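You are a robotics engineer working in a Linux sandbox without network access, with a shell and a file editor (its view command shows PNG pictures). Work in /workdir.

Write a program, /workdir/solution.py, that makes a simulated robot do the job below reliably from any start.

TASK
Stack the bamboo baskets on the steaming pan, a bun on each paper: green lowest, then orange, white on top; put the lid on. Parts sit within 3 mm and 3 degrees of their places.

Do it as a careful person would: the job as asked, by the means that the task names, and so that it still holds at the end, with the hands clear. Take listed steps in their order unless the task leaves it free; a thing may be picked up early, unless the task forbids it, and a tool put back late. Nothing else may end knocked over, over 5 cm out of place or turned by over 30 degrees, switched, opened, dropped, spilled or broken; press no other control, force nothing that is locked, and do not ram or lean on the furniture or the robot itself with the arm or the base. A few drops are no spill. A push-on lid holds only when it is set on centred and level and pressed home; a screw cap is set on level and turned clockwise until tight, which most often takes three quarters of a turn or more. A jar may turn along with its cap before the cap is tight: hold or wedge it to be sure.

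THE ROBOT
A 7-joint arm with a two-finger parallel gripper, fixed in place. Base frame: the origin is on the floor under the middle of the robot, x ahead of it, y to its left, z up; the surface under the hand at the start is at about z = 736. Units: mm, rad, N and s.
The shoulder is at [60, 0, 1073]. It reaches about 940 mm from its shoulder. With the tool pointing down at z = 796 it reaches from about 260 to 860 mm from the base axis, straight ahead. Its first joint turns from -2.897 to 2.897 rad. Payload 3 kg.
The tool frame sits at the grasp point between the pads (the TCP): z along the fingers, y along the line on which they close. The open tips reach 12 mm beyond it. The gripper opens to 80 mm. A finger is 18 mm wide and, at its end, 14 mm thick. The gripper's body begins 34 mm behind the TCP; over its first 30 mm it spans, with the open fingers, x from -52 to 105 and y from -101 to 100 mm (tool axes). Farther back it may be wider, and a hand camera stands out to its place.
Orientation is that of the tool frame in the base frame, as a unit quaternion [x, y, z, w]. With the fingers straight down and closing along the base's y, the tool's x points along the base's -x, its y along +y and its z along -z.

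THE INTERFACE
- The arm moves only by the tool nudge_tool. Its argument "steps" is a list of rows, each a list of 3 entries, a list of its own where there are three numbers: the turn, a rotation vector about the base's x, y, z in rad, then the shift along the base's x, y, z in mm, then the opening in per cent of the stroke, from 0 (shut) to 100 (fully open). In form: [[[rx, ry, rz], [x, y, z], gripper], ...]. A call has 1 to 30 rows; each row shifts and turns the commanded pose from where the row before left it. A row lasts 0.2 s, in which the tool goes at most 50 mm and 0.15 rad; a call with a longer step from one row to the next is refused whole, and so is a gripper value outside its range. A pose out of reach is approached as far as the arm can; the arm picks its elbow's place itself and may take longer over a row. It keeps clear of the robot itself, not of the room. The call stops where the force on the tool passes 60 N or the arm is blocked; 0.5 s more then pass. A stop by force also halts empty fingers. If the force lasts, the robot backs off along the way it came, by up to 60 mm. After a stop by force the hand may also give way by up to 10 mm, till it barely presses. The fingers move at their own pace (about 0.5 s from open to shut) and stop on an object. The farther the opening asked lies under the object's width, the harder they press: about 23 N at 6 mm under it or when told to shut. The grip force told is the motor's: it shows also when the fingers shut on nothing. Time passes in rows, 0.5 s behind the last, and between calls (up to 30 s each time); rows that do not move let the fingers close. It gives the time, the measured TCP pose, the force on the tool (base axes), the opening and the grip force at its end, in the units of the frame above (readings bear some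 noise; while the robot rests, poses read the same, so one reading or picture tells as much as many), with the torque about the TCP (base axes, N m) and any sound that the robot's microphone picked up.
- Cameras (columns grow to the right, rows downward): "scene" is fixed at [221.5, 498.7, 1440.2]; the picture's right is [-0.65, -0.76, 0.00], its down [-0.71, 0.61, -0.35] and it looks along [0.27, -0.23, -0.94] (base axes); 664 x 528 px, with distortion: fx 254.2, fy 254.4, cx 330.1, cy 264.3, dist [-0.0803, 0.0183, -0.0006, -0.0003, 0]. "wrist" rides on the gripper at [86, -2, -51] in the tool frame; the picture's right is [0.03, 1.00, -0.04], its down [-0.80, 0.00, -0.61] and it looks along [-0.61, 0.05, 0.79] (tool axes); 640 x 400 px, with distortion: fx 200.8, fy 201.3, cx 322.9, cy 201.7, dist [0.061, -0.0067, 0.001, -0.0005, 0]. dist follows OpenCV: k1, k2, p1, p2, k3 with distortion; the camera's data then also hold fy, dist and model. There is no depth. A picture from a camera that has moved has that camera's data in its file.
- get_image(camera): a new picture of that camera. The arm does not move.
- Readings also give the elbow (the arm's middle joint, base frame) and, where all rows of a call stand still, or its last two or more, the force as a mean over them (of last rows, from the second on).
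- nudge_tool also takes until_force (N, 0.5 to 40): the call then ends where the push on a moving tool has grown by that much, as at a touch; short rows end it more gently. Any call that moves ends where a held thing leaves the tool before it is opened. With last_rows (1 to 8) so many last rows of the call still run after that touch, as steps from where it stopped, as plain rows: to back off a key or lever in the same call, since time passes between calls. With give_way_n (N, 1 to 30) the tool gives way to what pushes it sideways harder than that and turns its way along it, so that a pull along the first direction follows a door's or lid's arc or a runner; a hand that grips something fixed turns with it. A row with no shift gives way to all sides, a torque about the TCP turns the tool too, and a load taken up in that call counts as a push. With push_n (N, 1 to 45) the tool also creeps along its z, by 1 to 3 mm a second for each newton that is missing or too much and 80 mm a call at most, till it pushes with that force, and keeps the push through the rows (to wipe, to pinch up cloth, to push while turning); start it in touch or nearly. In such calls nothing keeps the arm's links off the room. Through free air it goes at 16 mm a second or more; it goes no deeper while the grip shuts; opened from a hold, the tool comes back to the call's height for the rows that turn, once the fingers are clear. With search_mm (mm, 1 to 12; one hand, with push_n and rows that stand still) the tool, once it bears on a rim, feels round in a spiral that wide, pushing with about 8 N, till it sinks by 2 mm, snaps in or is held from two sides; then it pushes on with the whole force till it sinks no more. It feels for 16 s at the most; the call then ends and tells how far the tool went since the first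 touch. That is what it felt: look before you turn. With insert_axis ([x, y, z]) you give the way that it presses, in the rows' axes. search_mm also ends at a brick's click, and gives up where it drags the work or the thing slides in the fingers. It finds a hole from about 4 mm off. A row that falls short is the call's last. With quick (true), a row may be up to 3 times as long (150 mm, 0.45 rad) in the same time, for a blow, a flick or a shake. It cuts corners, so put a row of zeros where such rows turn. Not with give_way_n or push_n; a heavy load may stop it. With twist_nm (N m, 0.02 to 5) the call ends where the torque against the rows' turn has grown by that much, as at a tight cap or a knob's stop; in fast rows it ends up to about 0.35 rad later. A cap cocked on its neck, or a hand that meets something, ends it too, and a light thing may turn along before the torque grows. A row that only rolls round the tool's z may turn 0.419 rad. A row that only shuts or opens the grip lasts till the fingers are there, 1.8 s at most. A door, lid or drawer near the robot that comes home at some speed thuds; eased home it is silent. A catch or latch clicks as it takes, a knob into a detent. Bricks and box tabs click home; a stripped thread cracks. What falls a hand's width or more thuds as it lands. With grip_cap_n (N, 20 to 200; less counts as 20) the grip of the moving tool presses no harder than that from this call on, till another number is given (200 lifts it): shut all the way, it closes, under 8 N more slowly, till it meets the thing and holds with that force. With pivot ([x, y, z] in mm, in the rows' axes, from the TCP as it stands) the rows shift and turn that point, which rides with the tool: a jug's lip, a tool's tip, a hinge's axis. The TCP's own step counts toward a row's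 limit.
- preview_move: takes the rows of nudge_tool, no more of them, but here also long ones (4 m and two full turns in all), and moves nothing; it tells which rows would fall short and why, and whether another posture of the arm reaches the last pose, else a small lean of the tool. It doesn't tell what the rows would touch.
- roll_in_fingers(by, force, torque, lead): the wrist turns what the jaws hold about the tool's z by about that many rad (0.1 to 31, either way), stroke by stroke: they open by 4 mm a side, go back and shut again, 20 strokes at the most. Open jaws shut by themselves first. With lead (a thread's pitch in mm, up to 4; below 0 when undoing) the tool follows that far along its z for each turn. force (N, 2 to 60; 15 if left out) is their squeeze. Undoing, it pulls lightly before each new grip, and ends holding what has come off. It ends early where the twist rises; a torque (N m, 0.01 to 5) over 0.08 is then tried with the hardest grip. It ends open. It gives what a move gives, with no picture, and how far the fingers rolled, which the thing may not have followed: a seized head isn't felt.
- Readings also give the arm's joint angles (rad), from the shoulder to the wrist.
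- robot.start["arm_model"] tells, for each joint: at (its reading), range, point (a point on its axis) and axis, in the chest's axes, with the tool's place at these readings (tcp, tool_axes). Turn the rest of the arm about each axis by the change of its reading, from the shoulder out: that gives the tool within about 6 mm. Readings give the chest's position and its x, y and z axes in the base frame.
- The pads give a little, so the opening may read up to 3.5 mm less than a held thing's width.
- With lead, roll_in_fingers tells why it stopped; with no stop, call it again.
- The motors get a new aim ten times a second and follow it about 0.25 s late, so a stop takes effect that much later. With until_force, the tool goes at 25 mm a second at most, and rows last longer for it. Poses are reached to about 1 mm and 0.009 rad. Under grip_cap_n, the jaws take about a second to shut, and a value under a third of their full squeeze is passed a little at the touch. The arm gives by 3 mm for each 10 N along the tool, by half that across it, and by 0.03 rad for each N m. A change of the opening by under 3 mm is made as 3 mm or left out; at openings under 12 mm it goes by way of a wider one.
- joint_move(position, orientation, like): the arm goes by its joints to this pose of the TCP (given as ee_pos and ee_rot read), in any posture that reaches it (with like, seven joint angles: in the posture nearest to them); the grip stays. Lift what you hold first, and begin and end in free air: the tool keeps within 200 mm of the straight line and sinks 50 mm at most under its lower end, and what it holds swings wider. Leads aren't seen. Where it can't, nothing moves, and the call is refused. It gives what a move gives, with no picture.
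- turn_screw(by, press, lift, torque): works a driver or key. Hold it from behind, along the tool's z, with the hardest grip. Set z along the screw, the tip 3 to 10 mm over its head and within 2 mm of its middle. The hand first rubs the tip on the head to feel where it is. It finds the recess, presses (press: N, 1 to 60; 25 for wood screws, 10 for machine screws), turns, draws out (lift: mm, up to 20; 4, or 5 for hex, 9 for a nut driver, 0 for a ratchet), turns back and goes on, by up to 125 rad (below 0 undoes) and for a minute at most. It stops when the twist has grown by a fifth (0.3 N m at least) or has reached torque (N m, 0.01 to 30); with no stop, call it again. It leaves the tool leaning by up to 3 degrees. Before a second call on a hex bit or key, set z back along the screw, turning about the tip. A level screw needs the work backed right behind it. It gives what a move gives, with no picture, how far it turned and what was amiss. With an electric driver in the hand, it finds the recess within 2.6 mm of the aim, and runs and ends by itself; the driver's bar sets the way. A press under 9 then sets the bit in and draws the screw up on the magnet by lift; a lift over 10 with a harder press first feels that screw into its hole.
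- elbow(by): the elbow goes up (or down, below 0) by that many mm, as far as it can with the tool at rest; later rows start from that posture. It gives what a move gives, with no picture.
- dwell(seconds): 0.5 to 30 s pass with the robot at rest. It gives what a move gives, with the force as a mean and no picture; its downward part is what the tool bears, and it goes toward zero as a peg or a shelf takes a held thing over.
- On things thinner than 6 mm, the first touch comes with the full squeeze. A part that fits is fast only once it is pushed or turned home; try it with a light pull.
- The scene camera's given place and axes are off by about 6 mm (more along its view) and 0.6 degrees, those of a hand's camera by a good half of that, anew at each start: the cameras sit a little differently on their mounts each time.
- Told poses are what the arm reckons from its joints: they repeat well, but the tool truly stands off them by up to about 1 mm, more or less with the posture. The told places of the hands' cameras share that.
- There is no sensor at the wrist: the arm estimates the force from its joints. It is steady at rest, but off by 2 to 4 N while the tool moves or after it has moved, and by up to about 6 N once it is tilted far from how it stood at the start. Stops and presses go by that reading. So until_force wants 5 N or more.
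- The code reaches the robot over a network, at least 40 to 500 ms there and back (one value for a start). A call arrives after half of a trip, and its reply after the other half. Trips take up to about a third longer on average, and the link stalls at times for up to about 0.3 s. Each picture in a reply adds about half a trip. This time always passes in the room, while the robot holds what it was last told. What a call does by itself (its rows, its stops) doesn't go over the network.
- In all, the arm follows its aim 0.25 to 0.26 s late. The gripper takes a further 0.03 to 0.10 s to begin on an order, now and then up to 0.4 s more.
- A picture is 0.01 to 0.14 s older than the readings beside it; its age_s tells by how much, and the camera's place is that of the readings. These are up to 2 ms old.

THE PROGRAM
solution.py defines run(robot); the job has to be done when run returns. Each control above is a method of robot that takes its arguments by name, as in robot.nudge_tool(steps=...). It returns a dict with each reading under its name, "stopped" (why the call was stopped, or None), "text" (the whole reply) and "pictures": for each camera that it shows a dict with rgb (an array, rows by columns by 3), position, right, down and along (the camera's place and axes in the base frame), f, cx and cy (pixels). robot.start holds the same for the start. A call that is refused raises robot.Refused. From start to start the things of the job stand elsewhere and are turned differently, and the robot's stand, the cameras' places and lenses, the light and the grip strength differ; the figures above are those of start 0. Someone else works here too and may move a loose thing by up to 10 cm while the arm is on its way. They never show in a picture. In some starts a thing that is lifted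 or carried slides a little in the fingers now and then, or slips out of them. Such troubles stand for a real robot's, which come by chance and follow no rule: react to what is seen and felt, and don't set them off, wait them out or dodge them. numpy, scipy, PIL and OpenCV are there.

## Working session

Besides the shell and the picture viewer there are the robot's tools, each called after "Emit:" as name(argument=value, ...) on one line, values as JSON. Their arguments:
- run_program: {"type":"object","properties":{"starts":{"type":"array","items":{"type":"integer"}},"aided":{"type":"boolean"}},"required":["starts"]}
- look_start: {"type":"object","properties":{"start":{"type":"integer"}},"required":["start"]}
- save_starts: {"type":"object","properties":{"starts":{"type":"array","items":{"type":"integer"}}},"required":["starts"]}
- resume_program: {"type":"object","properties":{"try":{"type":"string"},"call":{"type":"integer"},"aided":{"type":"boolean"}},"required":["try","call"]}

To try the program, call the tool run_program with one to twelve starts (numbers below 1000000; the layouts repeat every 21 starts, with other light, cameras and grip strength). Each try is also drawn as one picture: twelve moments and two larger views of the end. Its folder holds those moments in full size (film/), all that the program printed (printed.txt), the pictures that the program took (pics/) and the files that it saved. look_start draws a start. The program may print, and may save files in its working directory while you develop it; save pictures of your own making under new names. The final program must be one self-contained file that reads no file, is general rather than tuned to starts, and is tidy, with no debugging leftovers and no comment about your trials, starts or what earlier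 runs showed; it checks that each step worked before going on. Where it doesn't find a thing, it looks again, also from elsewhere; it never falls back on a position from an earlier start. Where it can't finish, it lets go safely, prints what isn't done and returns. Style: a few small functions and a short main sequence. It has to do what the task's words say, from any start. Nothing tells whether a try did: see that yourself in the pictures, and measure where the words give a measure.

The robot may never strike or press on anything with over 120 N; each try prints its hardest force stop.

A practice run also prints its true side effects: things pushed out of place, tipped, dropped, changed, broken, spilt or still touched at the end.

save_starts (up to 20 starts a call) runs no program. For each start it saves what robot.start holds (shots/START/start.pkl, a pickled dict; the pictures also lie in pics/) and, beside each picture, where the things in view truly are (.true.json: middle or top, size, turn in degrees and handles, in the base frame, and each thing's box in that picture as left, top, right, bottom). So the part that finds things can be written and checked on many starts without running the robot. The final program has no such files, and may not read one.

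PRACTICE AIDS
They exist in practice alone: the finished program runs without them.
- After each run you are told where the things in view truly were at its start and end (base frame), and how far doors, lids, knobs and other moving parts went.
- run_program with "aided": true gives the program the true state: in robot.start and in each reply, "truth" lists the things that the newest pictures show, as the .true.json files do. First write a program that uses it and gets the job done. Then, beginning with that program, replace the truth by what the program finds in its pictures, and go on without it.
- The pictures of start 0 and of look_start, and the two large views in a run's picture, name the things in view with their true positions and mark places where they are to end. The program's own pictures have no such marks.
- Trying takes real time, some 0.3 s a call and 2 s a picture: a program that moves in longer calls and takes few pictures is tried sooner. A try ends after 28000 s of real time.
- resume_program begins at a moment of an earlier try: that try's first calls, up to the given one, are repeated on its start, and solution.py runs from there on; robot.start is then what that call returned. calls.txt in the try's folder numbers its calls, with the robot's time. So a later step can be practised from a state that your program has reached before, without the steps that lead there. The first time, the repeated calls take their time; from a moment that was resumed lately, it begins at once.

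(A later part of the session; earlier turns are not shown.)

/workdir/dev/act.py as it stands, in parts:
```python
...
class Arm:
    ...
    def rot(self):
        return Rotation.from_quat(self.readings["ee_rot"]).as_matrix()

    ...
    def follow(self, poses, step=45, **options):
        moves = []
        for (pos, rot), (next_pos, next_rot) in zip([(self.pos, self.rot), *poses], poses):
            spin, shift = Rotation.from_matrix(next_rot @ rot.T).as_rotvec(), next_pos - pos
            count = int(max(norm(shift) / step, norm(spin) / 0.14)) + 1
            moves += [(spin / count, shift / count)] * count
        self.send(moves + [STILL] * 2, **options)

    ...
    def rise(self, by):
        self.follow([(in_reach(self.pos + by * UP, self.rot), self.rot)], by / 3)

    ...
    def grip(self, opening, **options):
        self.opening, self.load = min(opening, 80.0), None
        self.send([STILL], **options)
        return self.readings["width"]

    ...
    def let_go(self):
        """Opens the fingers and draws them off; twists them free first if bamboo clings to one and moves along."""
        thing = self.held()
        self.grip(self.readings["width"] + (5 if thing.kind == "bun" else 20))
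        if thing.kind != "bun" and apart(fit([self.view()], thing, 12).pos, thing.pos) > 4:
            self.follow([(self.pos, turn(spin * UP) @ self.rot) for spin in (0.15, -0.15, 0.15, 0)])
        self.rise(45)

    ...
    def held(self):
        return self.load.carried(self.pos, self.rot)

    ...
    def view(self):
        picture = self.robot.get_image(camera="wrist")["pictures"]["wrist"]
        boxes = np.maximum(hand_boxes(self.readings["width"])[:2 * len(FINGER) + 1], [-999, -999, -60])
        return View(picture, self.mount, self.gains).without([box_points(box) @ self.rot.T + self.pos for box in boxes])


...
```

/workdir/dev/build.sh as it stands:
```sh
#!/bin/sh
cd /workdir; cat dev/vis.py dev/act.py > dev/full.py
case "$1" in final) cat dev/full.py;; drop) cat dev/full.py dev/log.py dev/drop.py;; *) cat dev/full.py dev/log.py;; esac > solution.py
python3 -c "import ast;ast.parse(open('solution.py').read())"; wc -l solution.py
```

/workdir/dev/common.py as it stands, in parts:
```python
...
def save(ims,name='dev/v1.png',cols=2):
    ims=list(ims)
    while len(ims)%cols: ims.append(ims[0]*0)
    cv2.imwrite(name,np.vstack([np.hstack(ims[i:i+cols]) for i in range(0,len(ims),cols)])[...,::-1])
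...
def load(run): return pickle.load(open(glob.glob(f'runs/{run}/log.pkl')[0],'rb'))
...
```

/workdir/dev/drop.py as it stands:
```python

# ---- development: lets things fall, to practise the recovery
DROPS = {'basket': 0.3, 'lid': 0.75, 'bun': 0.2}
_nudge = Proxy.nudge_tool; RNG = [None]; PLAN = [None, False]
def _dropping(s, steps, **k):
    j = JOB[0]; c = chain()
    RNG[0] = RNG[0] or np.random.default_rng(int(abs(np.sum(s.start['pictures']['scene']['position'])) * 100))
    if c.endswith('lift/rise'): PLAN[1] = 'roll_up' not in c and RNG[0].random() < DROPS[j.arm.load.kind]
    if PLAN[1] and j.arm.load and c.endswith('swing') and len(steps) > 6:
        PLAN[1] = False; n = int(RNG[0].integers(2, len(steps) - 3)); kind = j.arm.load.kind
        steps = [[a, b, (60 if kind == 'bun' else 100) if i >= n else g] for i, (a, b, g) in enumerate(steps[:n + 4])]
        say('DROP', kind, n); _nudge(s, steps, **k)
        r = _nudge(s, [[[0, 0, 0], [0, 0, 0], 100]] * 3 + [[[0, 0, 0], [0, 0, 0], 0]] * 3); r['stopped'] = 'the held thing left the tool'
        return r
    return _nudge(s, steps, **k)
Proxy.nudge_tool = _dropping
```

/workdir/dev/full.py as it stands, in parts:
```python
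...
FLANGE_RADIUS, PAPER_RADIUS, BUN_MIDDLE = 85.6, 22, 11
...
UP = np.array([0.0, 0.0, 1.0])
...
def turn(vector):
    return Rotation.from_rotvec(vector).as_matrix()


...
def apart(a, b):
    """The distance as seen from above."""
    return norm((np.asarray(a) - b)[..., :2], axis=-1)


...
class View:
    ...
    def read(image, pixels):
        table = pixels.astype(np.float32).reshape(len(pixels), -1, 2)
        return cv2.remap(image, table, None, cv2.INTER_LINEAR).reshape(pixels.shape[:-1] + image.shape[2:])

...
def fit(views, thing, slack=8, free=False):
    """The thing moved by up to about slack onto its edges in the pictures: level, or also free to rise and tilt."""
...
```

```bash
cd /workdir && ls runs/023_start64; grep -n -i "stop\|force" runs/023_start64/calls.txt | head; head -30 runs/023_start64/calls.txt | cut -c1-220; python3 - <<'E'
import pickle
R=pickle.load(open('/workdir/runs/023_start64/rows.pkl','rb'))
print(len(R))
for i,r in enumerate(R):
    if i<6 or abs(r['move'])>2.2 or r['tilt']>1 or r['stop'] or (i and r['depth']==R[i-1]['depth']): print(i,{a:round(float(v),1) if isinstance(v,float) else v for a,v in r.items()})
E
```

```text
calls.txt
film
film.png
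pics
printed.txt
rows.pkl
solution.py
1 3.8 s nudge_tool
2 4.1 s get_image
3 5.1 s nudge_tool
4 8.9 s nudge_tool
5 10.6 s nudge_tool
6 12.2 s nudge_tool
7 13.9 s nudge_tool
8 15.1 s nudge_tool
9 16.8 s nudge_tool
10 19.1 s nudge_tool
11 20.6 s nudge_tool
12 22.4 s nudge_tool
13 23.5 s nudge_tool
14 25.2 s nudge_tool
15 26.8 s nudge_tool
16 28.3 s nudge_tool
17 30.1 s nudge_tool
18 31.2 s nudge_tool
19 32.9 s nudge_tool
20 34.7 s nudge_tool
21 36.2 s nudge_tool
22 38.0 s nudge_tool
23 39.1 s nudge_tool
24 40.7 s nudge_tool
25 42.4 s nudge_tool
26 44.0 s nudge_tool
27 45.7 s nudge_tool
28 46.9 s nudge_tool
29 48.6 s nudge_tool
30 50.3 s nudge_tool
97
0 {'tilt': 1, 'dz': -0.6, 'force': 40, 'depth': 32, 'ang': 213.6, 'yang': 213.2, 'w': 9.4, 'f': 43.5, 's': 1.0, 'stop': False, 'move': 0.8, 'tries': []}
1 {'tilt': 1, 'dz': 0.3, 'force': 40, 'depth': 43, 'ang': 225.3, 'yang': 224.7, 'w': 8.0, 'f': 40.9, 's': 1.0, 'stop': False, 'move': 0.1, 'tries': []}
2 {'tilt': 1, 'dz': 1.1, 'force': 40, 'depth': 32, 'ang': 215.4, 'yang': 215.5, 'w': 9.4, 'f': 41.8, 's': 1.0, 'stop': False, 'move': 0.5, 'tries': []}
3 {'tilt': 1, 'dz': 1.0, 'force': 40, 'depth': 43, 'ang': 223.4, 'yang': 224.6, 'w': 8.0, 'f': 52.6, 's': 1.0, 'stop': False, 'move': 0.5, 'tries': []}
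4 {'tilt': 0, 'dz': -0.6, 'force': 40, 'depth': 32, 'ang': 225.1, 'yang': 224.7, 'w': 8.2, 'f': 52.8, 's': 1.0, 'stop': False, 'move': -0.3, 'tries': []}
5 {'tilt': 3, 'dz': 1.0, 'force': 40, 'depth': 43, 'ang': 210.0, 'yang': 208.4, 'w': 8.2, 'f': 49.7, 's': 1.0, 'stop': False, 'move': -0.9, 'tries': []}
29 {'tilt': 0, 'dz': 1.4, 'force': 40, 'depth': 43, 'ang': 226.1, 'yang': 217.6, 'w': 8.0, 'f': 51.6, 's': 1.0, 'stop': False, 'move': -10.5, 'tries': []}
30 {'tilt': 2, 'dz': -1.4, 'force': 40, 'depth': 32, 'ang': 232.5, 'yang': 232.4, 'w': 9.7, 'f': 39.2, 's': 1.0, 'stop': False, 'move': 1.2, 'tries': []}
44 {'tilt': 0, 'dz': 0.8, 'force': 40, 'depth': 32, 'ang': 236.0, 'yang': 234.1, 'w': 9.2, 'f': 44.4, 's': 1.0, 'stop': False, 'move': -59.0, 'tries': []}
45 {'tilt': 1, 'dz': 0.4, 'force': 40, 'depth': 32, 'ang': 233.6, 'yang': 233.8, 'w': 9.4, 'f': 43.1, 's': 1.0, 'stop': False, 'move': -0.1, 'tries': []}
```

View /workdir/runs/023_start64/film.png

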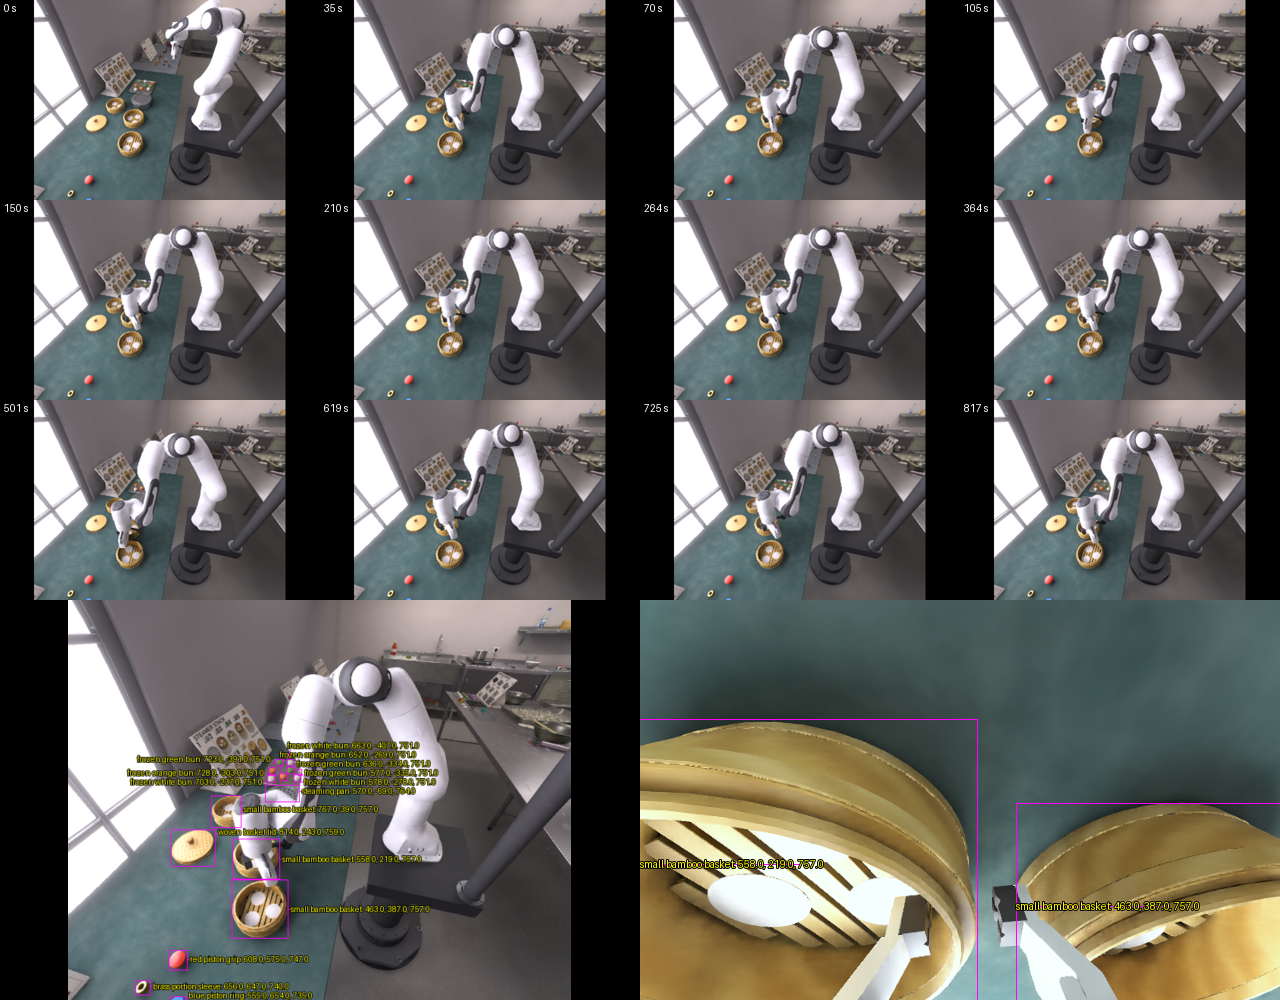

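```bash
cd /workdir && dev/build.sh && cat > dev/t34.py <<'E'
from common import *
import re,collections
P=collections.Counter(); S=[]
for d in sorted(glob.glob('runs/01[0-7]*')+glob.glob('runs/021*')):
    try: t=open(d+'/trace.txt').read().split('\n')
    except Exception: continue
    last=None
    for i,l in enumerate(t):
        m=re.match(r'plan_grip \S+ basket .*pitch/roll \[(\S+),',l)
        if m: P[float(m[1])+0]+=1
        m=re.match(r'hold \S+ (basket|lid) .* tilt (\S+) err .*local \[(.*)\]',l)
        if m:
            v=np.array(m[3].split(),float)
            if 'pick/grip' in t[i-1]: last=v
            elif norm(v-last)>3.5: print(d[5:],m[1],v-last,m[2])
print(sorted(P.items()))
E
python3 dev/t34.py; cat dev/t22.py | head -20
```

```text
1190 solution.py
010_start11 basket [4.3 0.4 2.6] 1.6
010_start15 lid [-5.  -0.2 -1.4] 3.5
010_start9 basket [ 4.  -0.9 -0.8] 1.5
013_start49 basket [3.8 0.4 0. ] 0.2
014_start62 basket [ 0.6 -0.9 11. ] 1.1
021_start64 basket [2.4 0.  9.7] 0.7
[(-0.31, 1), (-0.3, 5), (-0.2, 4), (-0.1, 3), (-0.01, 4), (0.0, 127), (0.04, 1), (0.1, 2), (0.3, 4), (0.45, 6), (0.6, 6)]
from common import *
for d in sorted(sum((glob.glob(f'runs/{a}*') for a in sys.argv[1:]),[])):
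    L=pickle.load(open(d+'/log.pkl','rb')); seen=[]; tab=L[-1][3]['table']; o=[]
    for i,e in enumerate(L):
        for x in e[1]['truth']:
            if (kind(x)!='other' or 'tray' in x['name']) and x['foot_top_z'][0]<tab+8 and not any(y['name']==x['name'] and apart(y['centre'],np.array(x['centre']))<6 for y in seen):
                seen.append(x)
                if sum(y['name']==x['name'] for y in seen)>(3 if kind(x) in('bun','basket') else 1): o.append('%s t%.0f'%(x['name'],e[2]['t']))
    if o: print(d[5:],o)
```

```bash
cd /workdir && python3 - <<'E'
import sys
sys.path.insert(0,'dev'); from ed import F
a=F('act')
a.r('''Grip = namedtuple("Grip", "points standoffs rolls width spare force")  # where, how wide and how hard to take a thing
GRIPS = {
    "basket": Grip([(0, 70, 38), (0, -70, 38)], [0], [0], 9, 20, 40),
    "lid": Grip([(0, 0, 46)], [0], [0], 24, 24, 40),
    "bun": Grip([(0, 0, BUN_MIDDLE)], [6, 8, 10, 12], [0, -0.15, 0.15], 36, 8, 20),
}''','''# Where, how wide and how hard to take a thing. A steeply pitched hand grips higher, by rise per rad, to clear the rim.
Grip = namedtuple("Grip", "points rise standoffs rolls width spare force")
GRIPS = {
    "basket": Grip([(0, 70, 32), (0, -70, 32)], 22, [0], [0], 9, 20, 40),
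    "lid": Grip([(0, 0, 46)], 0, [0], [0], 24, 24, 40),
    "bun": Grip([(0, 0, BUN_MIDDLE)], 0, [6, 8, 10, 12], [0, -0.15, 0.15], 36, 8, 20),
}''')
a.r('''point = self.scale * (middle - standoff * lean[:, 2])''','''point = self.scale * (middle - standoff * lean[:, 2] + grip.rise * max(pitch - 0.3, 0) * UP)''')
a.fn('let_go','''    def let_go(self):
        """Opens the fingers and draws them off. Bamboo that clings to one, and so moves along, is twisted free."""
        thing, width = self.held(), self.readings["width"]
        self.grip(width + (5 if thing.kind == "bun" else 20))
        for spin in (0.15, 0.25, 0.35, 0.35):
            if thing.kind == "bun" or abs((fit([self.view()], thing, 12).pos - thing.pos) @ self.rot[:, 1]) < 4:
                break
            self.follow([(self.pos, turn(angle * UP) @ self.rot) for angle in (spin, -spin, spin, 0)])
            self.grip(width + 3)
            self.grip(width + 20)
        self.rise(45)
''')
a.save()
E
grep -n "def let_go" -A 14 dev/act.py; grep -n "greenbun\|SETBACK\|^inspect" runs/021_start64/trace.txt | cut -c1-170 | head -42
```

```text
162:    def let_go(self):
163-        """Opens the fingers and draws them off. Bamboo that clings to one, and so moves along, is twisted free."""
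164-        thing, width = self.held(), self.readings["width"]
165-        self.grip(width + (5 if thing.kind == "bun" else 20))
166-        for spin in (0.15, 0.25, 0.35, 0.35):
167-            if thing.kind == "bun" or abs((fit([self.view()], thing, 12).pos - thing.pos) @ self.rot[:, 1]) < 4:
168-                break
169-            self.follow([(self.pos, turn(angle * UP) @ self.rot) for angle in (spin, -spin, spin, 0)])
170-            self.grip(width + 3)
171-            self.grip(width + 20)
172-        self.rise(45)
173-
174-    def hold(self, thing):
175-        self.load, self.lost_at = thing.carried(-self.rot.T @ self.pos, self.rot.T), None
176-
73:inspect_basket (1.1s) none
79:plan_grip (2.9s) greenbun [ 723.1 -390.9  734.9] sup 1.09 tilt 0.0 err [ 0.1  0.1 -0.5] ttilt 0 value 8.9 twist 1.75 pitch/roll [0.2, 0.0] stretch 685
84:hold (0.0s) greenbun [ 722.6 -389.7  734.9] sup 1.07 tilt 0.0 err [-0.4  1.3 -0.5] ttilt 0 local [-2.6  0.1 23.6]
96:inspect_basket (1.1s) 
97:      greenbun [ 557.5 -105.8  802.4] sup 1.20 tilt 0.0 err [ 0.5  0.2 -0. ] ttilt 0 off 2.0
98:plan_grip (4.4s) greenbun [ 557.5 -105.8  802.4] sup 1.20 tilt 0.0 err [ 0.5  0.2 -0. ] ttilt 0 value 7.3 twist 1.42 pitch/roll [0.3, 0.0] stretch 436
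103:hold (0.0s) greenbun [ 557.8 -104.2  802.4] sup 1.07 tilt 0.0 err [ 0.8  1.8 -0. ] ttilt 0 local [-3.6 -0.  22.8]
115:inspect_basket (1.2s) 
116:      greenbun [ 557.9 -105.7  802.4] sup 1.21 tilt 0.0 err [-0.1  0.3 -0. ] ttilt 0 off 1.6
120:plan_grip (4.3s) greenbun [ 636.5 -333.6  734.9] sup 1.15 tilt 0.0 err [ 0.5  0.4 -0.5] ttilt 0 value 8.8 twist 1.22 pitch/roll [0.2, -0.0] stretch 604
125:hold (0.0s) greenbun [ 637.2 -332.7  734.9] sup 1.02 tilt 0.0 err [ 1.2  1.3 -0.5] ttilt 0 local [-1.9  0.  22.8]
137:inspect_basket (1.2s) 
138:      greenbun [ 558.1 -105.7  802.4] sup 1.17 tilt 0.0 err [ 0.1  0.3 -0. ] ttilt 0 off 1.7
139:      greenbun [607.3 -61.5 802.4] sup 1.12 tilt 0.0 err [ 0.3  0.5 -0. ] ttilt 0 off 0.9
143:plan_grip (4.5s) greenbun [ 577.2 -334.1  734.9] sup 1.11 tilt 0.0 err [ 0.2  0.9 -0.5] ttilt 0 value 7.7 twist 1.27 pitch/roll [0.2, -0.0] stretch 552
148:hold (0.0s) greenbun [ 577.4 -333.   734.9] sup 1.11 tilt 0.0 err [ 0.4  2.  -0.5] ttilt 0 local [-2.2  0.1 23.3]
161:inspect_basket (1.1s) 
162:      greenbun [ 558.2 -105.5  802.4] sup 1.17 tilt 0.0 err [ 0.2  0.5 -0. ] ttilt 0 off 1.6
163:      greenbun [607.5 -61.3 802.4] sup 1.13 tilt 0.0 err [ 0.5  0.7 -0. ] ttilt 0 off 1.1
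164:      greenbun [545.1 -39.8 802.4] sup 1.12 tilt 0.0 err [-0.9  1.2 -0. ] ttilt 0 off 1.9
165:plan_grip (4.3s) greenbun [545.1 -39.8 802.4] sup 1.12 tilt 0.0 err [-0.9  1.2 -0. ] ttilt 0 value 7.0 twist -0.79 pitch/roll [0.3, 0.0] stretch 450
170:hold (0.0s) greenbun [546.5 -40.4 802.4] sup 0.86 tilt 0.0 err [ 0.5  0.6 -0. ] ttilt 0 local [-3.7 -0.  23.2]
183:inspect_basket (1.0s) 
184:      greenbun [ 558.3 -105.6  802.4] sup 1.19 tilt 0.0 err [ 0.3  0.4 -0. ] ttilt 0 off 1.7
185:      greenbun [544.9 -40.2 802.4] sup 1.15 tilt 0.0 err [-0.1  0.8 -0. ] ttilt 0 off 2.0
186:      greenbun [607.6 -61.4 802.4] sup 1.13 tilt 0.0 err [ 0.6  0.6 -0. ] ttilt 0 off 1.2
187:plan_grip (4.3s) greenbun [544.9 -40.2 802.4] sup 1.15 tilt 0.0 err [-0.1  0.8 -0. ] ttilt 0 value 6.9 twist -0.78 pitch/roll [0.3, 0.0] stretch 449
192:hold (0.0s) greenbun [546.5 -40.8 802.4] sup 1.00 tilt 0.0 err [ 1.5  0.2 -0. ] ttilt 0 local [-3.7  0.1 23.3]
204:inspect_basket (1.1s) 
205:      greenbun [545.6 -40.4 802.4] sup 1.18 tilt 0.0 err [-0.4  0.6 -0. ] ttilt 0 off 1.7
206:      greenbun [607.9 -61.6 802.4] sup 1.16 tilt 0.0 err [ 0.9  0.4 -0. ] ttilt 0 off 1.1
207:      greenbun [ 558.6 -105.8  802.4] sup 1.14 tilt 0.0 err [-0.4  0.2 -0. ] ttilt 0 off 1.6
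242:inspect_basket (1.2s) none
263:inspect_basket (1.0s) 
288:inspect_basket (1.0s) 
313:inspect_basket (1.1s) 
401:inspect_basket (1.1s) none
423:inspect_basket (1.1s) 
446:inspect_basket (1.1s) 
470:inspect_basket (1.1s) 
```

```bash
cd /workdir && python3 - <<'E'
import sys
sys.path.insert(0,'dev'); from ed import F
a=F('act')
a.r('''apart(known, thing.pos).min() > 10):
                        return thing''','''apart(known, thing.pos).min() > 10):
                        if thing.kind != "bun":
                            self.loose.append(thing)
                        return thing''')
a.save()
E
dev/build.sh; python3 dev/t22.py 010 011 012 013 014 021 2>&1 | cut -c1-200
```

```text
1197 solution.py
010_start14 ['frozen green bun t206']
010_start15 ['small bamboo basket t174']
010_start18 ['small bamboo basket t288']
010_start8 ['small bamboo basket t223']
Traceback (most recent call last):
  File "/workdir/dev/t22.py", line 3, in <module>
    L=pickle.load(open(d+'/log.pkl','rb')); seen=[]; tab=L[-1][3]['table']; o=[]
                  ~~~~^^^^^^^^^^^^^^^^^^^
FileNotFoundError: [Errno 2] No such file or directory: 'runs/011_start9/log.pkl'
```

Emit:
run_program(starts=[74,75,76,77,78,79,80,81,82,83,67], aided=true)

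```text
start 74: the program ran to its end; ended at 646 s after 290 calls; force stops 0; side effects: none; picture: runs/024_start74/film.png
truly, at the start (base frame, mm): steaming pan middle [488.0, 411.0, 764.0], turned -37.0 degrees; small bamboo basket middle [395.0, 725.0, 757.0], turned -43.0 degrees; frozen green bun middle [671.0, 286.0, 752.0], turned 52.0 degrees; frozen green bun middle [706.0, 158.0, 752.0], turned -131.0 degrees; frozen green bun middle [759.0, 191.0, 752.0], turned -2.0 degrees; small bamboo basket middle [604.0, 592.0, 757.0], turned -44.0 degrees; frozen orange bun middle [642.0, 96.0, 752.0], turned 64.0 degrees; frozen orange bun middle [767.0, 137.0, 752.0], turned -57.0 degrees; frozen orange bun middle [734.0, 257.0, 752.0], turned -32.0 degrees; small bamboo basket middle [206.0, 636.0, 757.0], turned 27.0 degrees; frozen white bun middle [637.0, 185.0, 752.0], turned 12.0 degrees; frozen white bun middle [624.0, 235.0, 752.0], turned -164.0 degrees; frozen white bun middle [703.0, 210.0, 752.0], turned 112.0 degrees; woven basket lid middle [302.0, 492.0, 759.0], turned -75.0 degrees; soup bun tray middle [690.0, 203.0, 740.0], turned -77.0 degrees
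truly, at the end (base frame, mm): steaming pan middle [488.0, 411.0, 764.0], turned -37.0 degrees; small bamboo basket middle [488.0, 411.0, 852.0], turned -157.0 degrees; small bamboo basket middle [488.0, 412.0, 811.0], turned -37.0 degrees; small bamboo basket middle [488.0, 411.0, 893.0], turned -37.0 degrees; woven basket lid middle [488.0, 410.0, 936.0], turned -102.0 degrees
The steamer is stacked, filled and covered.

start 75: the program ran to its end; ended at 649 s after 288 calls; force stops 0; side effects: none; picture: runs/024_start75/film.png
truly, at the start (base frame, mm): steaming pan middle [443.0, 459.0, 771.0], turned -106.0 degrees; small bamboo basket middle [241.0, 561.0, 764.0], turned -48.0 degrees; frozen green bun middle [635.0, 366.0, 758.0], turned 153.0 degrees; frozen green bun middle [680.0, 285.0, 758.0], turned -103.0 degrees; frozen green bun middle [702.0, 352.0, 758.0], turned 113.0 degrees; small bamboo basket middle [369.0, 752.0, 764.0], turned -18.0 degrees; frozen orange bun middle [742.0, 265.0, 758.0], turned -77.0 degrees; frozen orange bun middle [754.0, 340.0, 758.0], turned -60.0 degrees; frozen orange bun middle [792.0, 372.0, 758.0], turned -47.0 degrees; small bamboo basket middle [595.0, 694.0, 764.0], turned -42.0 degrees; frozen white bun middle [613.0, 321.0, 758.0], turned -47.0 degrees; frozen white bun middle [703.0, 426.0, 758.0], turned 168.0 degrees; frozen white bun middle [634.0, 423.0, 758.0], turned -131.0 degrees; woven basket lid middle [86.0, 647.0, 766.0], turned -41.0 degrees
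truly, at the end (base frame, mm): steaming pan middle [443.0, 459.0, 771.0], turned -106.0 degrees; small bamboo basket middle [444.0, 458.0, 911.0], turned -46.0 degrees; small bamboo basket middle [444.0, 459.0, 867.0], turned -46.0 degrees; small bamboo basket middle [444.0, 459.0, 822.0], turned -166.0 degrees; woven basket lid middle [443.0, 457.0, 958.0], turned -77.0 degrees
The steamer is stacked, filled and covered.

start 76: the program ran to its end; ended at 1052 s after 471 calls; force stops 0; side effects: none; picture: runs/024_start76/film.png
truly, at the start (base frame, mm): steaming pan middle [573.0, 264.0, 767.0], turned -41.0 degrees; small bamboo basket middle [445.0, 413.0, 760.0], turned 140.0 degrees; frozen green bun middle [816.0, 119.0, 753.0], turned 82.0 degrees; frozen green bun middle [777.0, 177.0, 753.0], turned 165.0 degrees; frozen green bun middle [799.0, 31.0, 753.0], turned 94.0 degrees; small bamboo basket middle [740.0, 482.0, 760.0], turned -56.0 degrees; frozen orange bun middle [690.0, 36.0, 753.0], turned -154.0 degrees; frozen orange bun middle [760.0, 95.0, 753.0], turned 36.0 degrees; frozen orange bun middle [753.0, -30.0, 753.0], turned 78.0 degrees; small bamboo basket middle [263.0, 522.0, 760.0], turned 49.0 degrees; frozen white bun middle [857.0, 75.0, 753.0], turned 135.0 degrees; frozen white bun middle [708.0, 102.0, 753.0], turned 120.0 degrees; frozen white bun middle [641.0, 64.0, 753.0], turned -20.0 degrees; woven basket lid middle [574.0, 642.0, 762.0], turned -37.0 degrees
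truly, at the end (base frame, mm): steaming pan middle [573.0, 264.0, 767.0], turned -41.0 degrees; small bamboo basket middle [574.0, 263.0, 914.0], turned 78.0 degrees; small bamboo basket middle [574.0, 262.0, 821.0], turned -42.0 degrees; small bamboo basket middle [576.0, 262.0, 867.0], turned -42.0 degrees; woven basket lid middle [574.0, 641.0, 762.0], turned -27.0 degrees; red piston grip middle [200.0, 822.0, 750.0], turned -51.0 degrees
Trying again: the stack is not where it was.
Trying again: the stack is not where it was.
Trying again: the stack is not where it was.
Trying again: the stack is not where it was.
Trying again: the stack is not where it was.
Trying again: the stack is not where it was.
Trying again: the stack is not where it was.
Trying again: the stack is not where it was.
Trying again: the stack is not where it was.
Trying again: the stack is not where it was.
Trying again: the stack is not where it was.
Stopped, as too many tries failed. Not done: the lid.

start 77: the program ran to its end; ended at 608 s after 284 calls; force stops 0; side effects: none; picture: runs/024_start77/film.png
truly, at the start (base frame, mm): steaming pan middle [492.0, 454.0, 768.0], turned -49.0 degrees; small bamboo basket middle [145.0, 752.0, 761.0], turned -20.0 degrees; frozen green bun middle [727.0, 213.0, 756.0], turned -49.0 degrees; frozen green bun middle [715.0, 308.0, 756.0], turned -142.0 degrees; frozen green bun middle [588.0, 309.0, 756.0], turned 85.0 degrees; small bamboo basket middle [385.0, 826.0, 761.0], turned -128.0 degrees; frozen orange bun middle [678.0, 180.0, 756.0], turned -11.0 degrees; frozen orange bun middle [741.0, 266.0, 756.0], turned 128.0 degrees; frozen orange bun middle [627.0, 356.0, 756.0], turned 72.0 degrees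; small bamboo basket middle [568.0, 639.0, 761.0], turned -179.0 degrees; frozen white bun middle [626.0, 207.0, 756.0], turned -126.0 degrees; frozen white bun middle [667.0, 239.0, 756.0], turned 41.0 degrees; frozen white bun middle [544.0, 252.0, 756.0], turned -169.0 degrees; woven basket lid middle [221.0, 489.0, 764.0], turned -40.0 degrees; soup bun tray middle [661.0, 268.0, 743.0], turned -38.0 degrees
truly, at the end (base frame, mm): steaming pan middle [492.0, 454.0, 768.0], turned -49.0 degrees; small bamboo basket middle [492.0, 454.0, 817.0], turned -49.0 degrees; small bamboo basket middle [492.0, 454.0, 859.0], turned -169.0 degrees; small bamboo basket middle [491.0, 454.0, 901.0], turned 71.0 degrees; woven basket lid middle [492.0, 454.0, 945.0], turned -69.0 degrees
Trying again: the basket is not where it was.
The steamer is stacked, filled and covered.

start 78: the program ran to its end; ended at 649 s after 281 calls; force stops 0; side effects: none; picture: runs/024_start78/film.png
truly, at the start (base frame, mm): steaming pan middle [517.0, 380.0, 774.0], turned -28.0 degrees; small bamboo basket middle [356.0, 546.0, 768.0], turned -37.0 degrees; frozen green bun middle [730.0, 205.0, 762.0], turned -112.0 degrees; frozen green bun middle [772.0, 276.0, 762.0], turned 109.0 degrees; frozen green bun middle [691.0, 165.0, 762.0], turned 139.0 degrees; small bamboo basket middle [458.0, 754.0, 768.0], turned -92.0 degrees; frozen orange bun middle [713.0, 277.0, 762.0], turned 146.0 degrees; frozen orange bun middle [639.0, 223.0, 762.0], turned 96.0 degrees; frozen orange bun middle [830.0, 199.0, 762.0], turned -37.0 degrees; small bamboo basket middle [113.0, 570.0, 768.0], turned -46.0 degrees; frozen white bun middle [787.0,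 148.0, 762.0], turned 85.0 degrees; frozen white bun middle [745.0, 92.0, 762.0], turned 13.0 degrees; frozen white bun middle [818.0, 250.0, 762.0], turned 82.0 degrees; woven basket lid middle [658.0, 564.0, 770.0], turned -27.0 degrees
truly, at the end (base frame, mm): steaming pan middle [517.0, 380.0, 774.0], turned -28.0 degrees; small bamboo basket middle [517.0, 380.0, 908.0], turned -27.0 degrees; small bamboo basket middle [518.0, 380.0, 865.0], turned -147.0 degrees; small bamboo basket middle [518.0, 380.0, 823.0], turned -148.0 degrees; woven basket lid middle [517.0, 379.0, 952.0], turned -94.0 degrees
The steamer is stacked, filled and covered.

start 79: the program ran to its end; ended at 694 s after 309 calls; force stops 0; side effects: none; picture: runs/024_start79/film.png
truly, at the start (base frame, mm): steaming pan middle [503.0, 331.0, 779.0], turned -71.0 degrees; small bamboo basket middle [404.0, 525.0, 772.0], turned -61.0 degrees; frozen green bun middle [809.0, 151.0, 766.0], turned 141.0 degrees; frozen green bun middle [752.0, 216.0, 766.0], turned -98.0 degrees; frozen green bun middle [720.0, 122.0, 766.0], turned 136.0 degrees; small bamboo basket middle [514.0, 735.0, 772.0], turned 155.0 degrees; frozen orange bun middle [621.0, 159.0, 766.0], turned -27.0 degrees; frozen orange bun middle [667.0, 110.0, 766.0], turned 71.0 degrees; frozen orange bun middle [752.0, 47.0, 766.0], turned -70.0 degrees; small bamboo basket middle [609.0, 569.0, 772.0], turned 92.0 degrees; frozen white bun middle [692.0, 189.0, 766.0], turned -40.0 degrees; frozen white bun middle [812.0, 88.0, 766.0], turned -147.0 degrees; frozen white bun middle [675.0, 19.0, 766.0], turned 20.0 degrees; woven basket lid middle [224.0, 700.0, 774.0], turned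 -64.0 degrees; soup bun tray middle [737.0, 116.0, 752.0], turned -67.0 degrees
truly, at the end (base frame, mm): steaming pan middle [503.0, 331.0, 779.0], turned -71.0 degrees; small bamboo basket middle [503.0, 333.0, 830.0], turned -72.0 degrees; small bamboo basket middle [503.0, 333.0, 918.0], turned 169.0 degrees; small bamboo basket middle [504.0, 333.0, 874.0], turned 48.0 degrees; woven basket lid middle [502.0, 331.0, 965.0], turned -103.0 degrees
Trying again: the bun is not where it was.
The steamer is stacked, filled and covered.

start 80: the program ran to its end; ended at 606 s after 277 calls; force stops 0; side effects: none; picture: runs/024_start80/film.png
truly, at the start (base frame, mm): steaming pan middle [533.0, -349.0, 761.0], turned -138.0 degrees; small bamboo basket middle [645.0, -172.0, 755.0], turned -112.0 degrees; frozen green bun middle [435.0, -578.0, 749.0], turned -34.0 degrees; frozen green bun middle [497.0, -611.0, 749.0], turned 18.0 degrees; frozen green bun middle [452.0, -669.0, 749.0], turned 15.0 degrees; small bamboo basket middle [858.0, -260.0, 755.0], turned -114.0 degrees; frozen orange bun middle [408.0, -699.0, 749.0], turned -93.0 degrees; frozen orange bun middle [331.0, -655.0, 749.0], turned 140.0 degrees; frozen orange bun middle [361.0, -517.0, 749.0], turned -135.0 degrees; small bamboo basket middle [649.0, 72.0, 755.0], turned -45.0 degrees; frozen white bun middle [271.0, -627.0, 749.0], turned -29.0 degrees; frozen white bun middle [388.0, -628.0, 749.0], turned -35.0 degrees; frozen white bun middle [347.0, -579.0, 749.0], turned -48.0 degrees; woven basket lid middle [756.0, -410.0, 757.0], turned -141.0 degrees; soup bun tray middle [386.0, -618.0, 736.0], turned -131.0 degrees
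truly, at the end (base frame, mm): steaming pan middle [533.0, -349.0, 761.0], turned -138.0 degrees; small bamboo basket middle [533.0, -350.0, 851.0], turned -139.0 degrees; small bamboo basket middle [534.0, -350.0, 892.0], turned -139.0 degrees; small bamboo basket middle [532.0, -349.0, 809.0], turned -138.0 degrees; woven basket lid middle [533.0, -350.0, 936.0], turned 161.0 degrees
The steamer is stacked, filled and covered.

start 81: the program ran to its end; ended at 628 s after 286 calls; force stops 0; side effects: none; picture: runs/024_start81/film.png
truly, at the start (base frame, mm): steaming pan middle [512.0, 297.0, 763.0], turned 27.0 degrees; small bamboo basket middle [332.0, 492.0, 757.0], turned -139.0 degrees; frozen green bun middle [744.0, 174.0, 751.0], turned 28.0 degrees; frozen green bun middle [808.0, 176.0, 751.0], turned -18.0 degrees; frozen green bun middle [684.0, 132.0, 751.0], turned -172.0 degrees; small bamboo basket middle [515.0, 710.0, 757.0], turned -68.0 degrees; frozen orange bun middle [727.0, 46.0, 751.0], turned -100.0 degrees; frozen orange bun middle [752.0, 105.0, 751.0], turned -131.0 degrees; frozen orange bun middle [626.0, 174.0, 751.0], turned -174.0 degrees; small bamboo basket middle [263.0, 674.0, 757.0], turned 30.0 degrees; frozen white bun middle [696.0, 214.0, 751.0], turned 50.0 degrees; frozen white bun middle [828.0, 124.0, 751.0], turned -23.0 degrees; frozen white bun middle [750.0, 259.0, 751.0], turned -18.0 degrees; woven basket lid middle [621.0, 572.0, 759.0], turned -41.0 degrees
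truly, at the end (base frame, mm): steaming pan middle [512.0, 297.0, 763.0], turned 27.0 degrees; small bamboo basket middle [513.0, 298.0, 856.0], turned -154.0 degrees; small bamboo basket middle [513.0, 297.0, 898.0], turned -153.0 degrees; small bamboo basket middle [513.0, 298.0, 813.0], turned -33.0 degrees; woven basket lid middle [512.0, 297.0, 943.0], turned -134.0 degrees
The steamer is stacked, filled and covered.

start 82: the program ran to its end; ended at 777 s after 301 calls; force stops 0; side effects: none; picture: runs/024_start82/film.png
truly, at the start (base frame, mm): steaming pan middle [555.0, -88.0, 774.0], turned -59.0 degrees; small bamboo basket middle [839.0, -24.0, 767.0], turned -103.0 degrees; frozen green bun middle [645.0, -369.0, 761.0], turned -139.0 degrees; frozen green bun middle [629.0, -262.0, 761.0], turned -169.0 degrees; frozen green bun middle [687.0, -270.0, 761.0], turned 129.0 degrees; small bamboo basket middle [801.0, 210.0, 767.0], turned -11.0 degrees; frozen orange bun middle [565.0, -359.0, 761.0], turned 117.0 degrees; frozen orange bun middle [665.0, -418.0, 761.0], turned 28.0 degrees; frozen orange bun middle [708.0, -333.0, 761.0], turned -115.0 degrees; small bamboo basket middle [574.0, 284.0, 767.0], turned -72.0 degrees; frozen white bun middle [709.0, -388.0, 761.0], turned 109.0 degrees; frozen white bun middle [581.0, -405.0, 761.0], turned 112.0 degrees; frozen white bun middle [572.0, -306.0, 761.0], turned 60.0 degrees; woven basket lid middle [544.0, 117.0, 769.0], turned 58.0 degrees; soup bun tray middle [645.0, -351.0, 747.0], turned -86.0 degrees
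truly, at the end (base frame, mm): steaming pan middle [555.0, -88.0, 774.0], turned -59.0 degrees; small bamboo basket middle [556.0, -88.0, 868.0], turned -119.0 degrees; small bamboo basket middle [556.0, -87.0, 824.0], turned -119.0 degrees; small bamboo basket middle [555.0, -87.0, 911.0], turned -119.0 degrees; woven basket lid middle [555.0, -87.0, 957.0], turned 49.0 degrees
Trying again: the bun is not where it was.
The steamer is stacked, filled and covered.

start 83: the program ran to its end; ended at 749 s after 299 calls; force stops 0; side effects: none; picture: runs/024_start83/film.png
truly, at the start (base frame, mm): steaming pan middle [482.0, 457.0, 779.0], turned -63.0 degrees; small bamboo basket middle [259.0, 485.0, 772.0], turned 133.0 degrees; frozen green bun middle [663.0, 318.0, 766.0], turned 139.0 degrees; frozen green bun middle [779.0, 279.0, 766.0], turned 125.0 degrees; frozen green bun middle [614.0, 291.0, 766.0], turned 130.0 degrees; small bamboo basket middle [384.0, 827.0, 772.0], turned 80.0 degrees; frozen orange bun middle [685.0, 387.0, 766.0], turned 20.0 degrees; frozen orange bun middle [726.0, 294.0, 766.0], turned -12.0 degrees; frozen orange bun middle [797.0, 342.0, 766.0], turned 79.0 degrees; small bamboo basket middle [178.0, 674.0, 772.0], turned -51.0 degrees; frozen white bun middle [658.0, 231.0, 766.0], turned 109.0 degrees; frozen white bun middle [744.0, 374.0, 766.0], turned 172.0 degrees; frozen white bun middle [738.0, 187.0, 766.0], turned -121.0 degrees; woven basket lid middle [547.0, 678.0, 774.0], turned -36.0 degrees
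truly, at the end (base frame, mm): steaming pan middle [482.0, 457.0, 779.0], turned -63.0 degrees; small bamboo basket middle [483.0, 458.0, 876.0], turned 56.0 degrees; small bamboo basket middle [483.0, 457.0, 831.0], turned -63.0 degrees; small bamboo basket middle [482.0, 458.0, 921.0], turned -64.0 degrees; woven basket lid middle [482.0, 457.0, 969.0], turned -100.0 degrees
The steamer is stacked, filled and covered.

start 67: the program ran to its end; ended at 729 s after 297 calls; force stops 0; side effects: none; picture: runs/024_start67/film.png
truly, at the start (base frame, mm): steaming pan middle [495.0, 469.0, 774.0], turned 165.0 degrees; small bamboo basket middle [304.0, 580.0, 768.0], turned -34.0 degrees; frozen green bun middle [792.0, 319.0, 762.0], turned -168.0 degrees; frozen green bun middle [746.0, 262.0, 762.0], turned -132.0 degrees; frozen green bun middle [743.0, 358.0, 762.0], turned 80.0 degrees; small bamboo basket middle [579.0, 713.0, 768.0], turned -11.0 degrees; frozen orange bun middle [698.0, 399.0, 762.0], turned -115.0 degrees; frozen orange bun middle [663.0, 365.0, 762.0], turned 162.0 degrees; frozen orange bun middle [654.0, 302.0, 762.0], turned 40.0 degrees; small bamboo basket middle [118.0, 786.0, 768.0], turned -125.0 degrees; frozen white bun middle [745.0, 429.0, 762.0], turned -168.0 degrees; frozen white bun middle [793.0, 390.0, 762.0], turned -67.0 degrees; frozen white bun middle [811.0, 263.0, 762.0], turned 73.0 degrees; woven basket lid middle [385.0, 763.0, 770.0], turned -56.0 degrees
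truly, at the end (base frame, mm): steaming pan middle [495.0, 469.0, 774.0], turned 165.0 degrees; small bamboo basket middle [495.0, 470.0, 912.0], turned -75.0 degrees; small bamboo basket middle [495.0, 469.0, 869.0], turned 165.0 degrees; small bamboo basket middle [496.0, 470.0, 825.0], turned 165.0 degrees; woven basket lid middle [495.0, 470.0, 958.0], turned -41.0 degrees
Trying again: the lid slipped out of the fingers.
The steamer is stacked, filled and covered.
```

```bash
cd /workdir; python3 dev/sum.py 024; grep -c "let_go n" runs/024*/trace.txt | grep -v ":0"
```

```text
024_start67 bgggbooobwwwll | b1.0 b0.5 b1.1 l0.5
      g0.6 g0.6 g0.3 dyaw-0 | o0.3 o0.9 o0.6 dyaw0 | w1.9 w0.3 w1.6 dyaw0
024_start74 bgggbooobwwwl | b1.4 b0.4 b0.3(g2.2 s0.93) l0.1
      g1.6 g1.3 g0.7 dyaw-0 | o0.7 o0.2 o0.2 dyaw-0 | w0.2 w0.7 w1.3 dyaw-0
024_start75 bgggbooobwwwl | b0.7 b0.8 b0.3 l0.9
      g1.2 g1.4 g0.8 dyaw-1 | o1.2 o0.1 o1.8 dyaw0 | w1.4 w0.9 w0.8 dyaw-0
024_start76 bgggbbbbbbooobbbwwwl | b0.9 b2.1!(g2.3 s0.86) b3.1! b2.5! b2.6! b2.5!(g1.9 s0.87) b1.4(g1.9 s0.88) b2.2! b2.1! b1.7
      g0.2 g0.9 g0.7 dyaw0 | o2.1 o0.9 o0.9 dyaw1 | w2.2 w2.0 w0.4 dyaw1
024_start77 bbgggbooobwwwl | b0.7 b1.2 b1.7 l0.7
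      g1.1 g1.5 g0.6 dyaw0 | o2.0 o1.1 o1.3 dyaw0 | w1.1 w0.5 w0.6 dyaw0
024_start78 bgggbooobwwwl | b1.1 b1.1 b0.5 l0.5
      g0.6 g0.4 g0.5 dyaw-0 | o0.5 o0.5 o0.2 dyaw-0 | w0.6 w0.8 w0.8 dyaw-0
024_start79 bgggboooobwwwwl | b1.5 b0.5 b0.5 l1.2
      g0.9 g1.1 g0.4 dyaw-0 | o0.9 o0.9 o1.3 dyaw-0 | w0.3 w0.4 w1.3 dyaw-0
024_start80 bgggbooobwwwl | b0.8 b1.0 b0.9 l1.2
      g0.4 g1.1 g0.9 dyaw-0 | o0.6 o0.9 o0.7 dyaw1 | w0.9 w1.0 w0.6 dyaw0
024_start81 bgggbooobwwwl | b1.0 b1.2 b0.7 l1.3
      g1.3 g0.8 g0.8 dyaw-0 | o0.9 o1.1 o1.0 dyaw0 | w1.2 w0.8 w1.2 dyaw-0
024_start82 bgggboooobwwwl | b0.7 b0.5 b0.1 l1.0
      g0.9 g1.3 g0.5 dyaw-0 | o0.9 o2.7 o0.5 dyaw-0 | w0.5 w1.0 w1.3 dyaw-1
024_start83 bgggbbooobwwwl | b0.2 b1.9! b1.3 b1.1 l0.9
      g1.1 g1.1 g0.9 dyaw-1 | o0.8 o0.5 o0.2 dyaw-0 | w0.9 w1.0 w0.8 dyaw-0
```

```bash
cd /workdir && grep -n "^calib\|^on_top\|^hold.* basket\|^hold.* lid\|^plan_grip.* basket\|^plan_grip.* lid\|SETBACK\|PIC.*aim_at\|^see_top" runs/024_start76/trace.txt | cut -c1-175 | sed 's/ (0\..s)//; s/ttilt/tt/' | awk -F: '$1<330 && $1>150 || /calib/' | head -70
```

```text
19:calibrate (1.9s) scale 1.047 table 733.7 [-2.8 -1.4 -9.4] pan [572.3 264.8 733.7] sup 0.00 tilt 0.0 err [-0.7  0.8  0.2] tt 0
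153:plan_grip basket [262.2 523.2 733.7] sup 0.95 tilt 0.0 err [-0.8  1.2 -0.1] tt 0 value 11.9 twist 1.00 pitch/roll [0.0, 0.0] stretch 422
158:hold basket [262.3 523.3 733.7] sup 0.95 tilt 0.0 err [-0.7  1.3 -0.1] tt 0 local [  0.3 -73.3  33.6]
161:   #117 PIC 40 try_stacking/aim_at_seat
162:hold basket [679.4 139.9 875.7] sup 0.88 tilt 0.6 err [-0.9  2.9 -0.1] tt 0 local [ -0.7 -72.1  33.7]
163:see_top basket [572.8 264.4 794.4] sup 0.90 tilt 0.0 err [-1.2  0.4 -0.4] tt 0 diff [-0.9 -1. ]
176:on_top basket [573.5 262.8 841.3] sup 0.86 tilt 1.2 err [-0.1  0.6  0.4] tt 0 off [ 0.5 -2.2  0.8] axis [ 0.9 -1.9] False proud 2.3 PAN pan [572.5 264.7 733.7] s
177:plan_grip basket [573.5 262.8 841.3] sup 0.86 tilt 1.2 err [-0.1  0.6  0.4] tt 0 value 11.8 twist 0.65 pitch/roll [-0.0, 0.02] stretch 444
182:hold basket [573.7 262.8 841.3] sup 0.86 tilt 1.2 err [0.1 0.5 0.4] tt 0 local [  1.  -73.1  35.2]
185:   #136 PIC 46 try_stacking/aim_at_seat
186:hold basket [726.4 207.7 875.8] sup 0.90 tilt 0.0 err [-1.6  1.7 -0. ] tt 0 local [  0.8 -72.4  35.9]
187:see_top basket [572.9 261.7 794.4] sup 0.91 tilt 0.0 err [-1.1 -0.3 -0.4] tt 0 diff [-0.9 -3.7]
202:on_top basket [574.4 263.5 841.3] sup 0.88 tilt 0.5 err [-0.4  0.5  0.5] tt 0 off [ 1.9 -1.7  0.8] axis [ 2.6 -1.6] False proud 1.4 PAN pan [571.8 265.1 733.7] s
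203:plan_grip basket [574.4 263.5 841.3] sup 0.88 tilt 0.5 err [-0.4  0.5  0.5] tt 0 value 11.8 twist 0.65 pitch/roll [0.0, 0.01] stretch 444
208:hold basket [574.8 263.4 841.3] sup 0.88 tilt 0.5 err [0.  0.4 0.5] tt 0 local [ -0.1 -73.2  33.3]
211:   #158 PIC 52 try_stacking/aim_at_seat
212:hold basket [726.4 209.5 874.8] sup 0.90 tilt 0.4 err [-1.6  2.3 -0. ] tt 0 local [  1.  -72.1  34. ]
213:see_top basket [573.3 261.7 794.4] sup 0.94 tilt 0.0 err [-0.7 -0.3 -0.4] tt 0 diff [-0.4 -3.7]
226:on_top basket [574.1 264.1 841.3] sup 0.88 tilt 0.7 err [-0.6  0.9  0.5] tt 0 off [ 1.5 -1.2  0.8] axis [ 2.3 -1.1] False proud 1.7 PAN pan [571.9 265.2 733.7] s
227:plan_grip basket [574.1 264.1 841.3] sup 0.88 tilt 0.7 err [-0.6  0.9  0.5] tt 0 value 11.8 twist 0.65 pitch/roll [-0.0, 0.01] stretch 445
232:hold basket [574.3 264.  841.3] sup 0.88 tilt 0.7 err [-0.4  0.9  0.5] tt 0 local [ -0.9 -73.   34.2]
235:   #177 PIC 58 try_stacking/aim_at_seat
236:hold basket [726.4 206.5 876. ] sup 0.91 tilt 0.2 err [-1.7  1.4  0.2] tt 0 local [  1.3 -71.9  35.1]
237:see_top basket [572.5 261.3 794.4] sup 0.91 tilt 0.0 err [-0.5 -0.7 -0.4] tt 0 diff [-1.3 -4.1]
251:on_top basket [574.2 263.9 841.4] sup 0.86 tilt 0.7 err [-0.5  0.7  0.5] tt 0 off [ 1.6 -1.4  0.9] axis [ 2.3 -1.3] False proud 1.8 PAN pan [571.9 265.2 733.7] s
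252:plan_grip basket [574.2 263.9 841.4] sup 0.86 tilt 0.7 err [-0.5  0.7  0.5] tt 0 value 11.8 twist 0.65 pitch/roll [-0.0, 0.01] stretch 444
257:hold basket [574.2 263.9 841.4] sup 0.86 tilt 0.7 err [-0.5  0.7  0.5] tt 0 local [  0.3 -73.1  34.5]
260:   #197 PIC 64 try_stacking/aim_at_seat
261:hold basket [727.3 209.4 876.8] sup 0.91 tilt 0.4 err [-1.8  2.4  0. ] tt 0 local [  0.9 -72.1  35.2]
262:see_top basket [572.7 261.8 794.4] sup 0.90 tilt 0.0 err [-0.3 -0.2 -0.4] tt 0 diff [-1.  -3.6]
275:on_top basket [574.2 264.1 841.4] sup 0.87 tilt 0.8 err [-0.5  0.9  0.6] tt 0 off [ 1.6 -1.2  0.9] axis [ 2.3 -1.1] False proud 1.9 PAN pan [571.9 265.2 733.7] s
276:plan_grip basket [574.2 264.1 841.4] sup 0.87 tilt 0.8 err [-0.5  0.9  0.6] tt 0 value 11.8 twist 0.65 pitch/roll [-0.0, 0.01] stretch 444
281:hold basket [574.5 264.  841.4] sup 0.87 tilt 0.8 err [-0.2  0.8  0.6] tt 0 local [  0.1 -73.2  34.3]
284:   #216 PIC 70 try_stacking/aim_at_seat
285:hold basket [726.5 207.8 874.9] sup 0.90 tilt 0.4 err [-1.3  1.8  1.1] tt 0 local [  1.3 -72.4  34.8]
286:see_top basket [573.1 261.9 794.4] sup 0.88 tilt 0.0 err [ 0.1 -0.1 -0.4] tt 0 diff [-0.7 -3.5]
301:on_top basket [573.8 263.8 842.1] sup 0.88 tilt 0.2 err [-0.2  0.8  1.3] tt 0 off [ 0.6 -1.2  1.6] axis [ 1. -1.] True proud 1.9 PAN pan [572.9 264.8 733.7] sup 
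306:see_top basket [573.4 263.8 840.5] sup 0.88 tilt 0.0 err [-0.6  0.8 -0.3] tt 0 diff [-0.4 -0. ]
320:see_top basket [573.  262.7 840.5] sup 0.85 tilt 0.0 err [-1.  -0.3 -0.3] tt 0 diff [-0.4 -1.1]
327:see_top basket [573.6 263.6 840.5] sup 0.90 tilt 0.0 err [-0.4  0.6 -0.3] tt 0 diff [ 0.1 -0.2]
```

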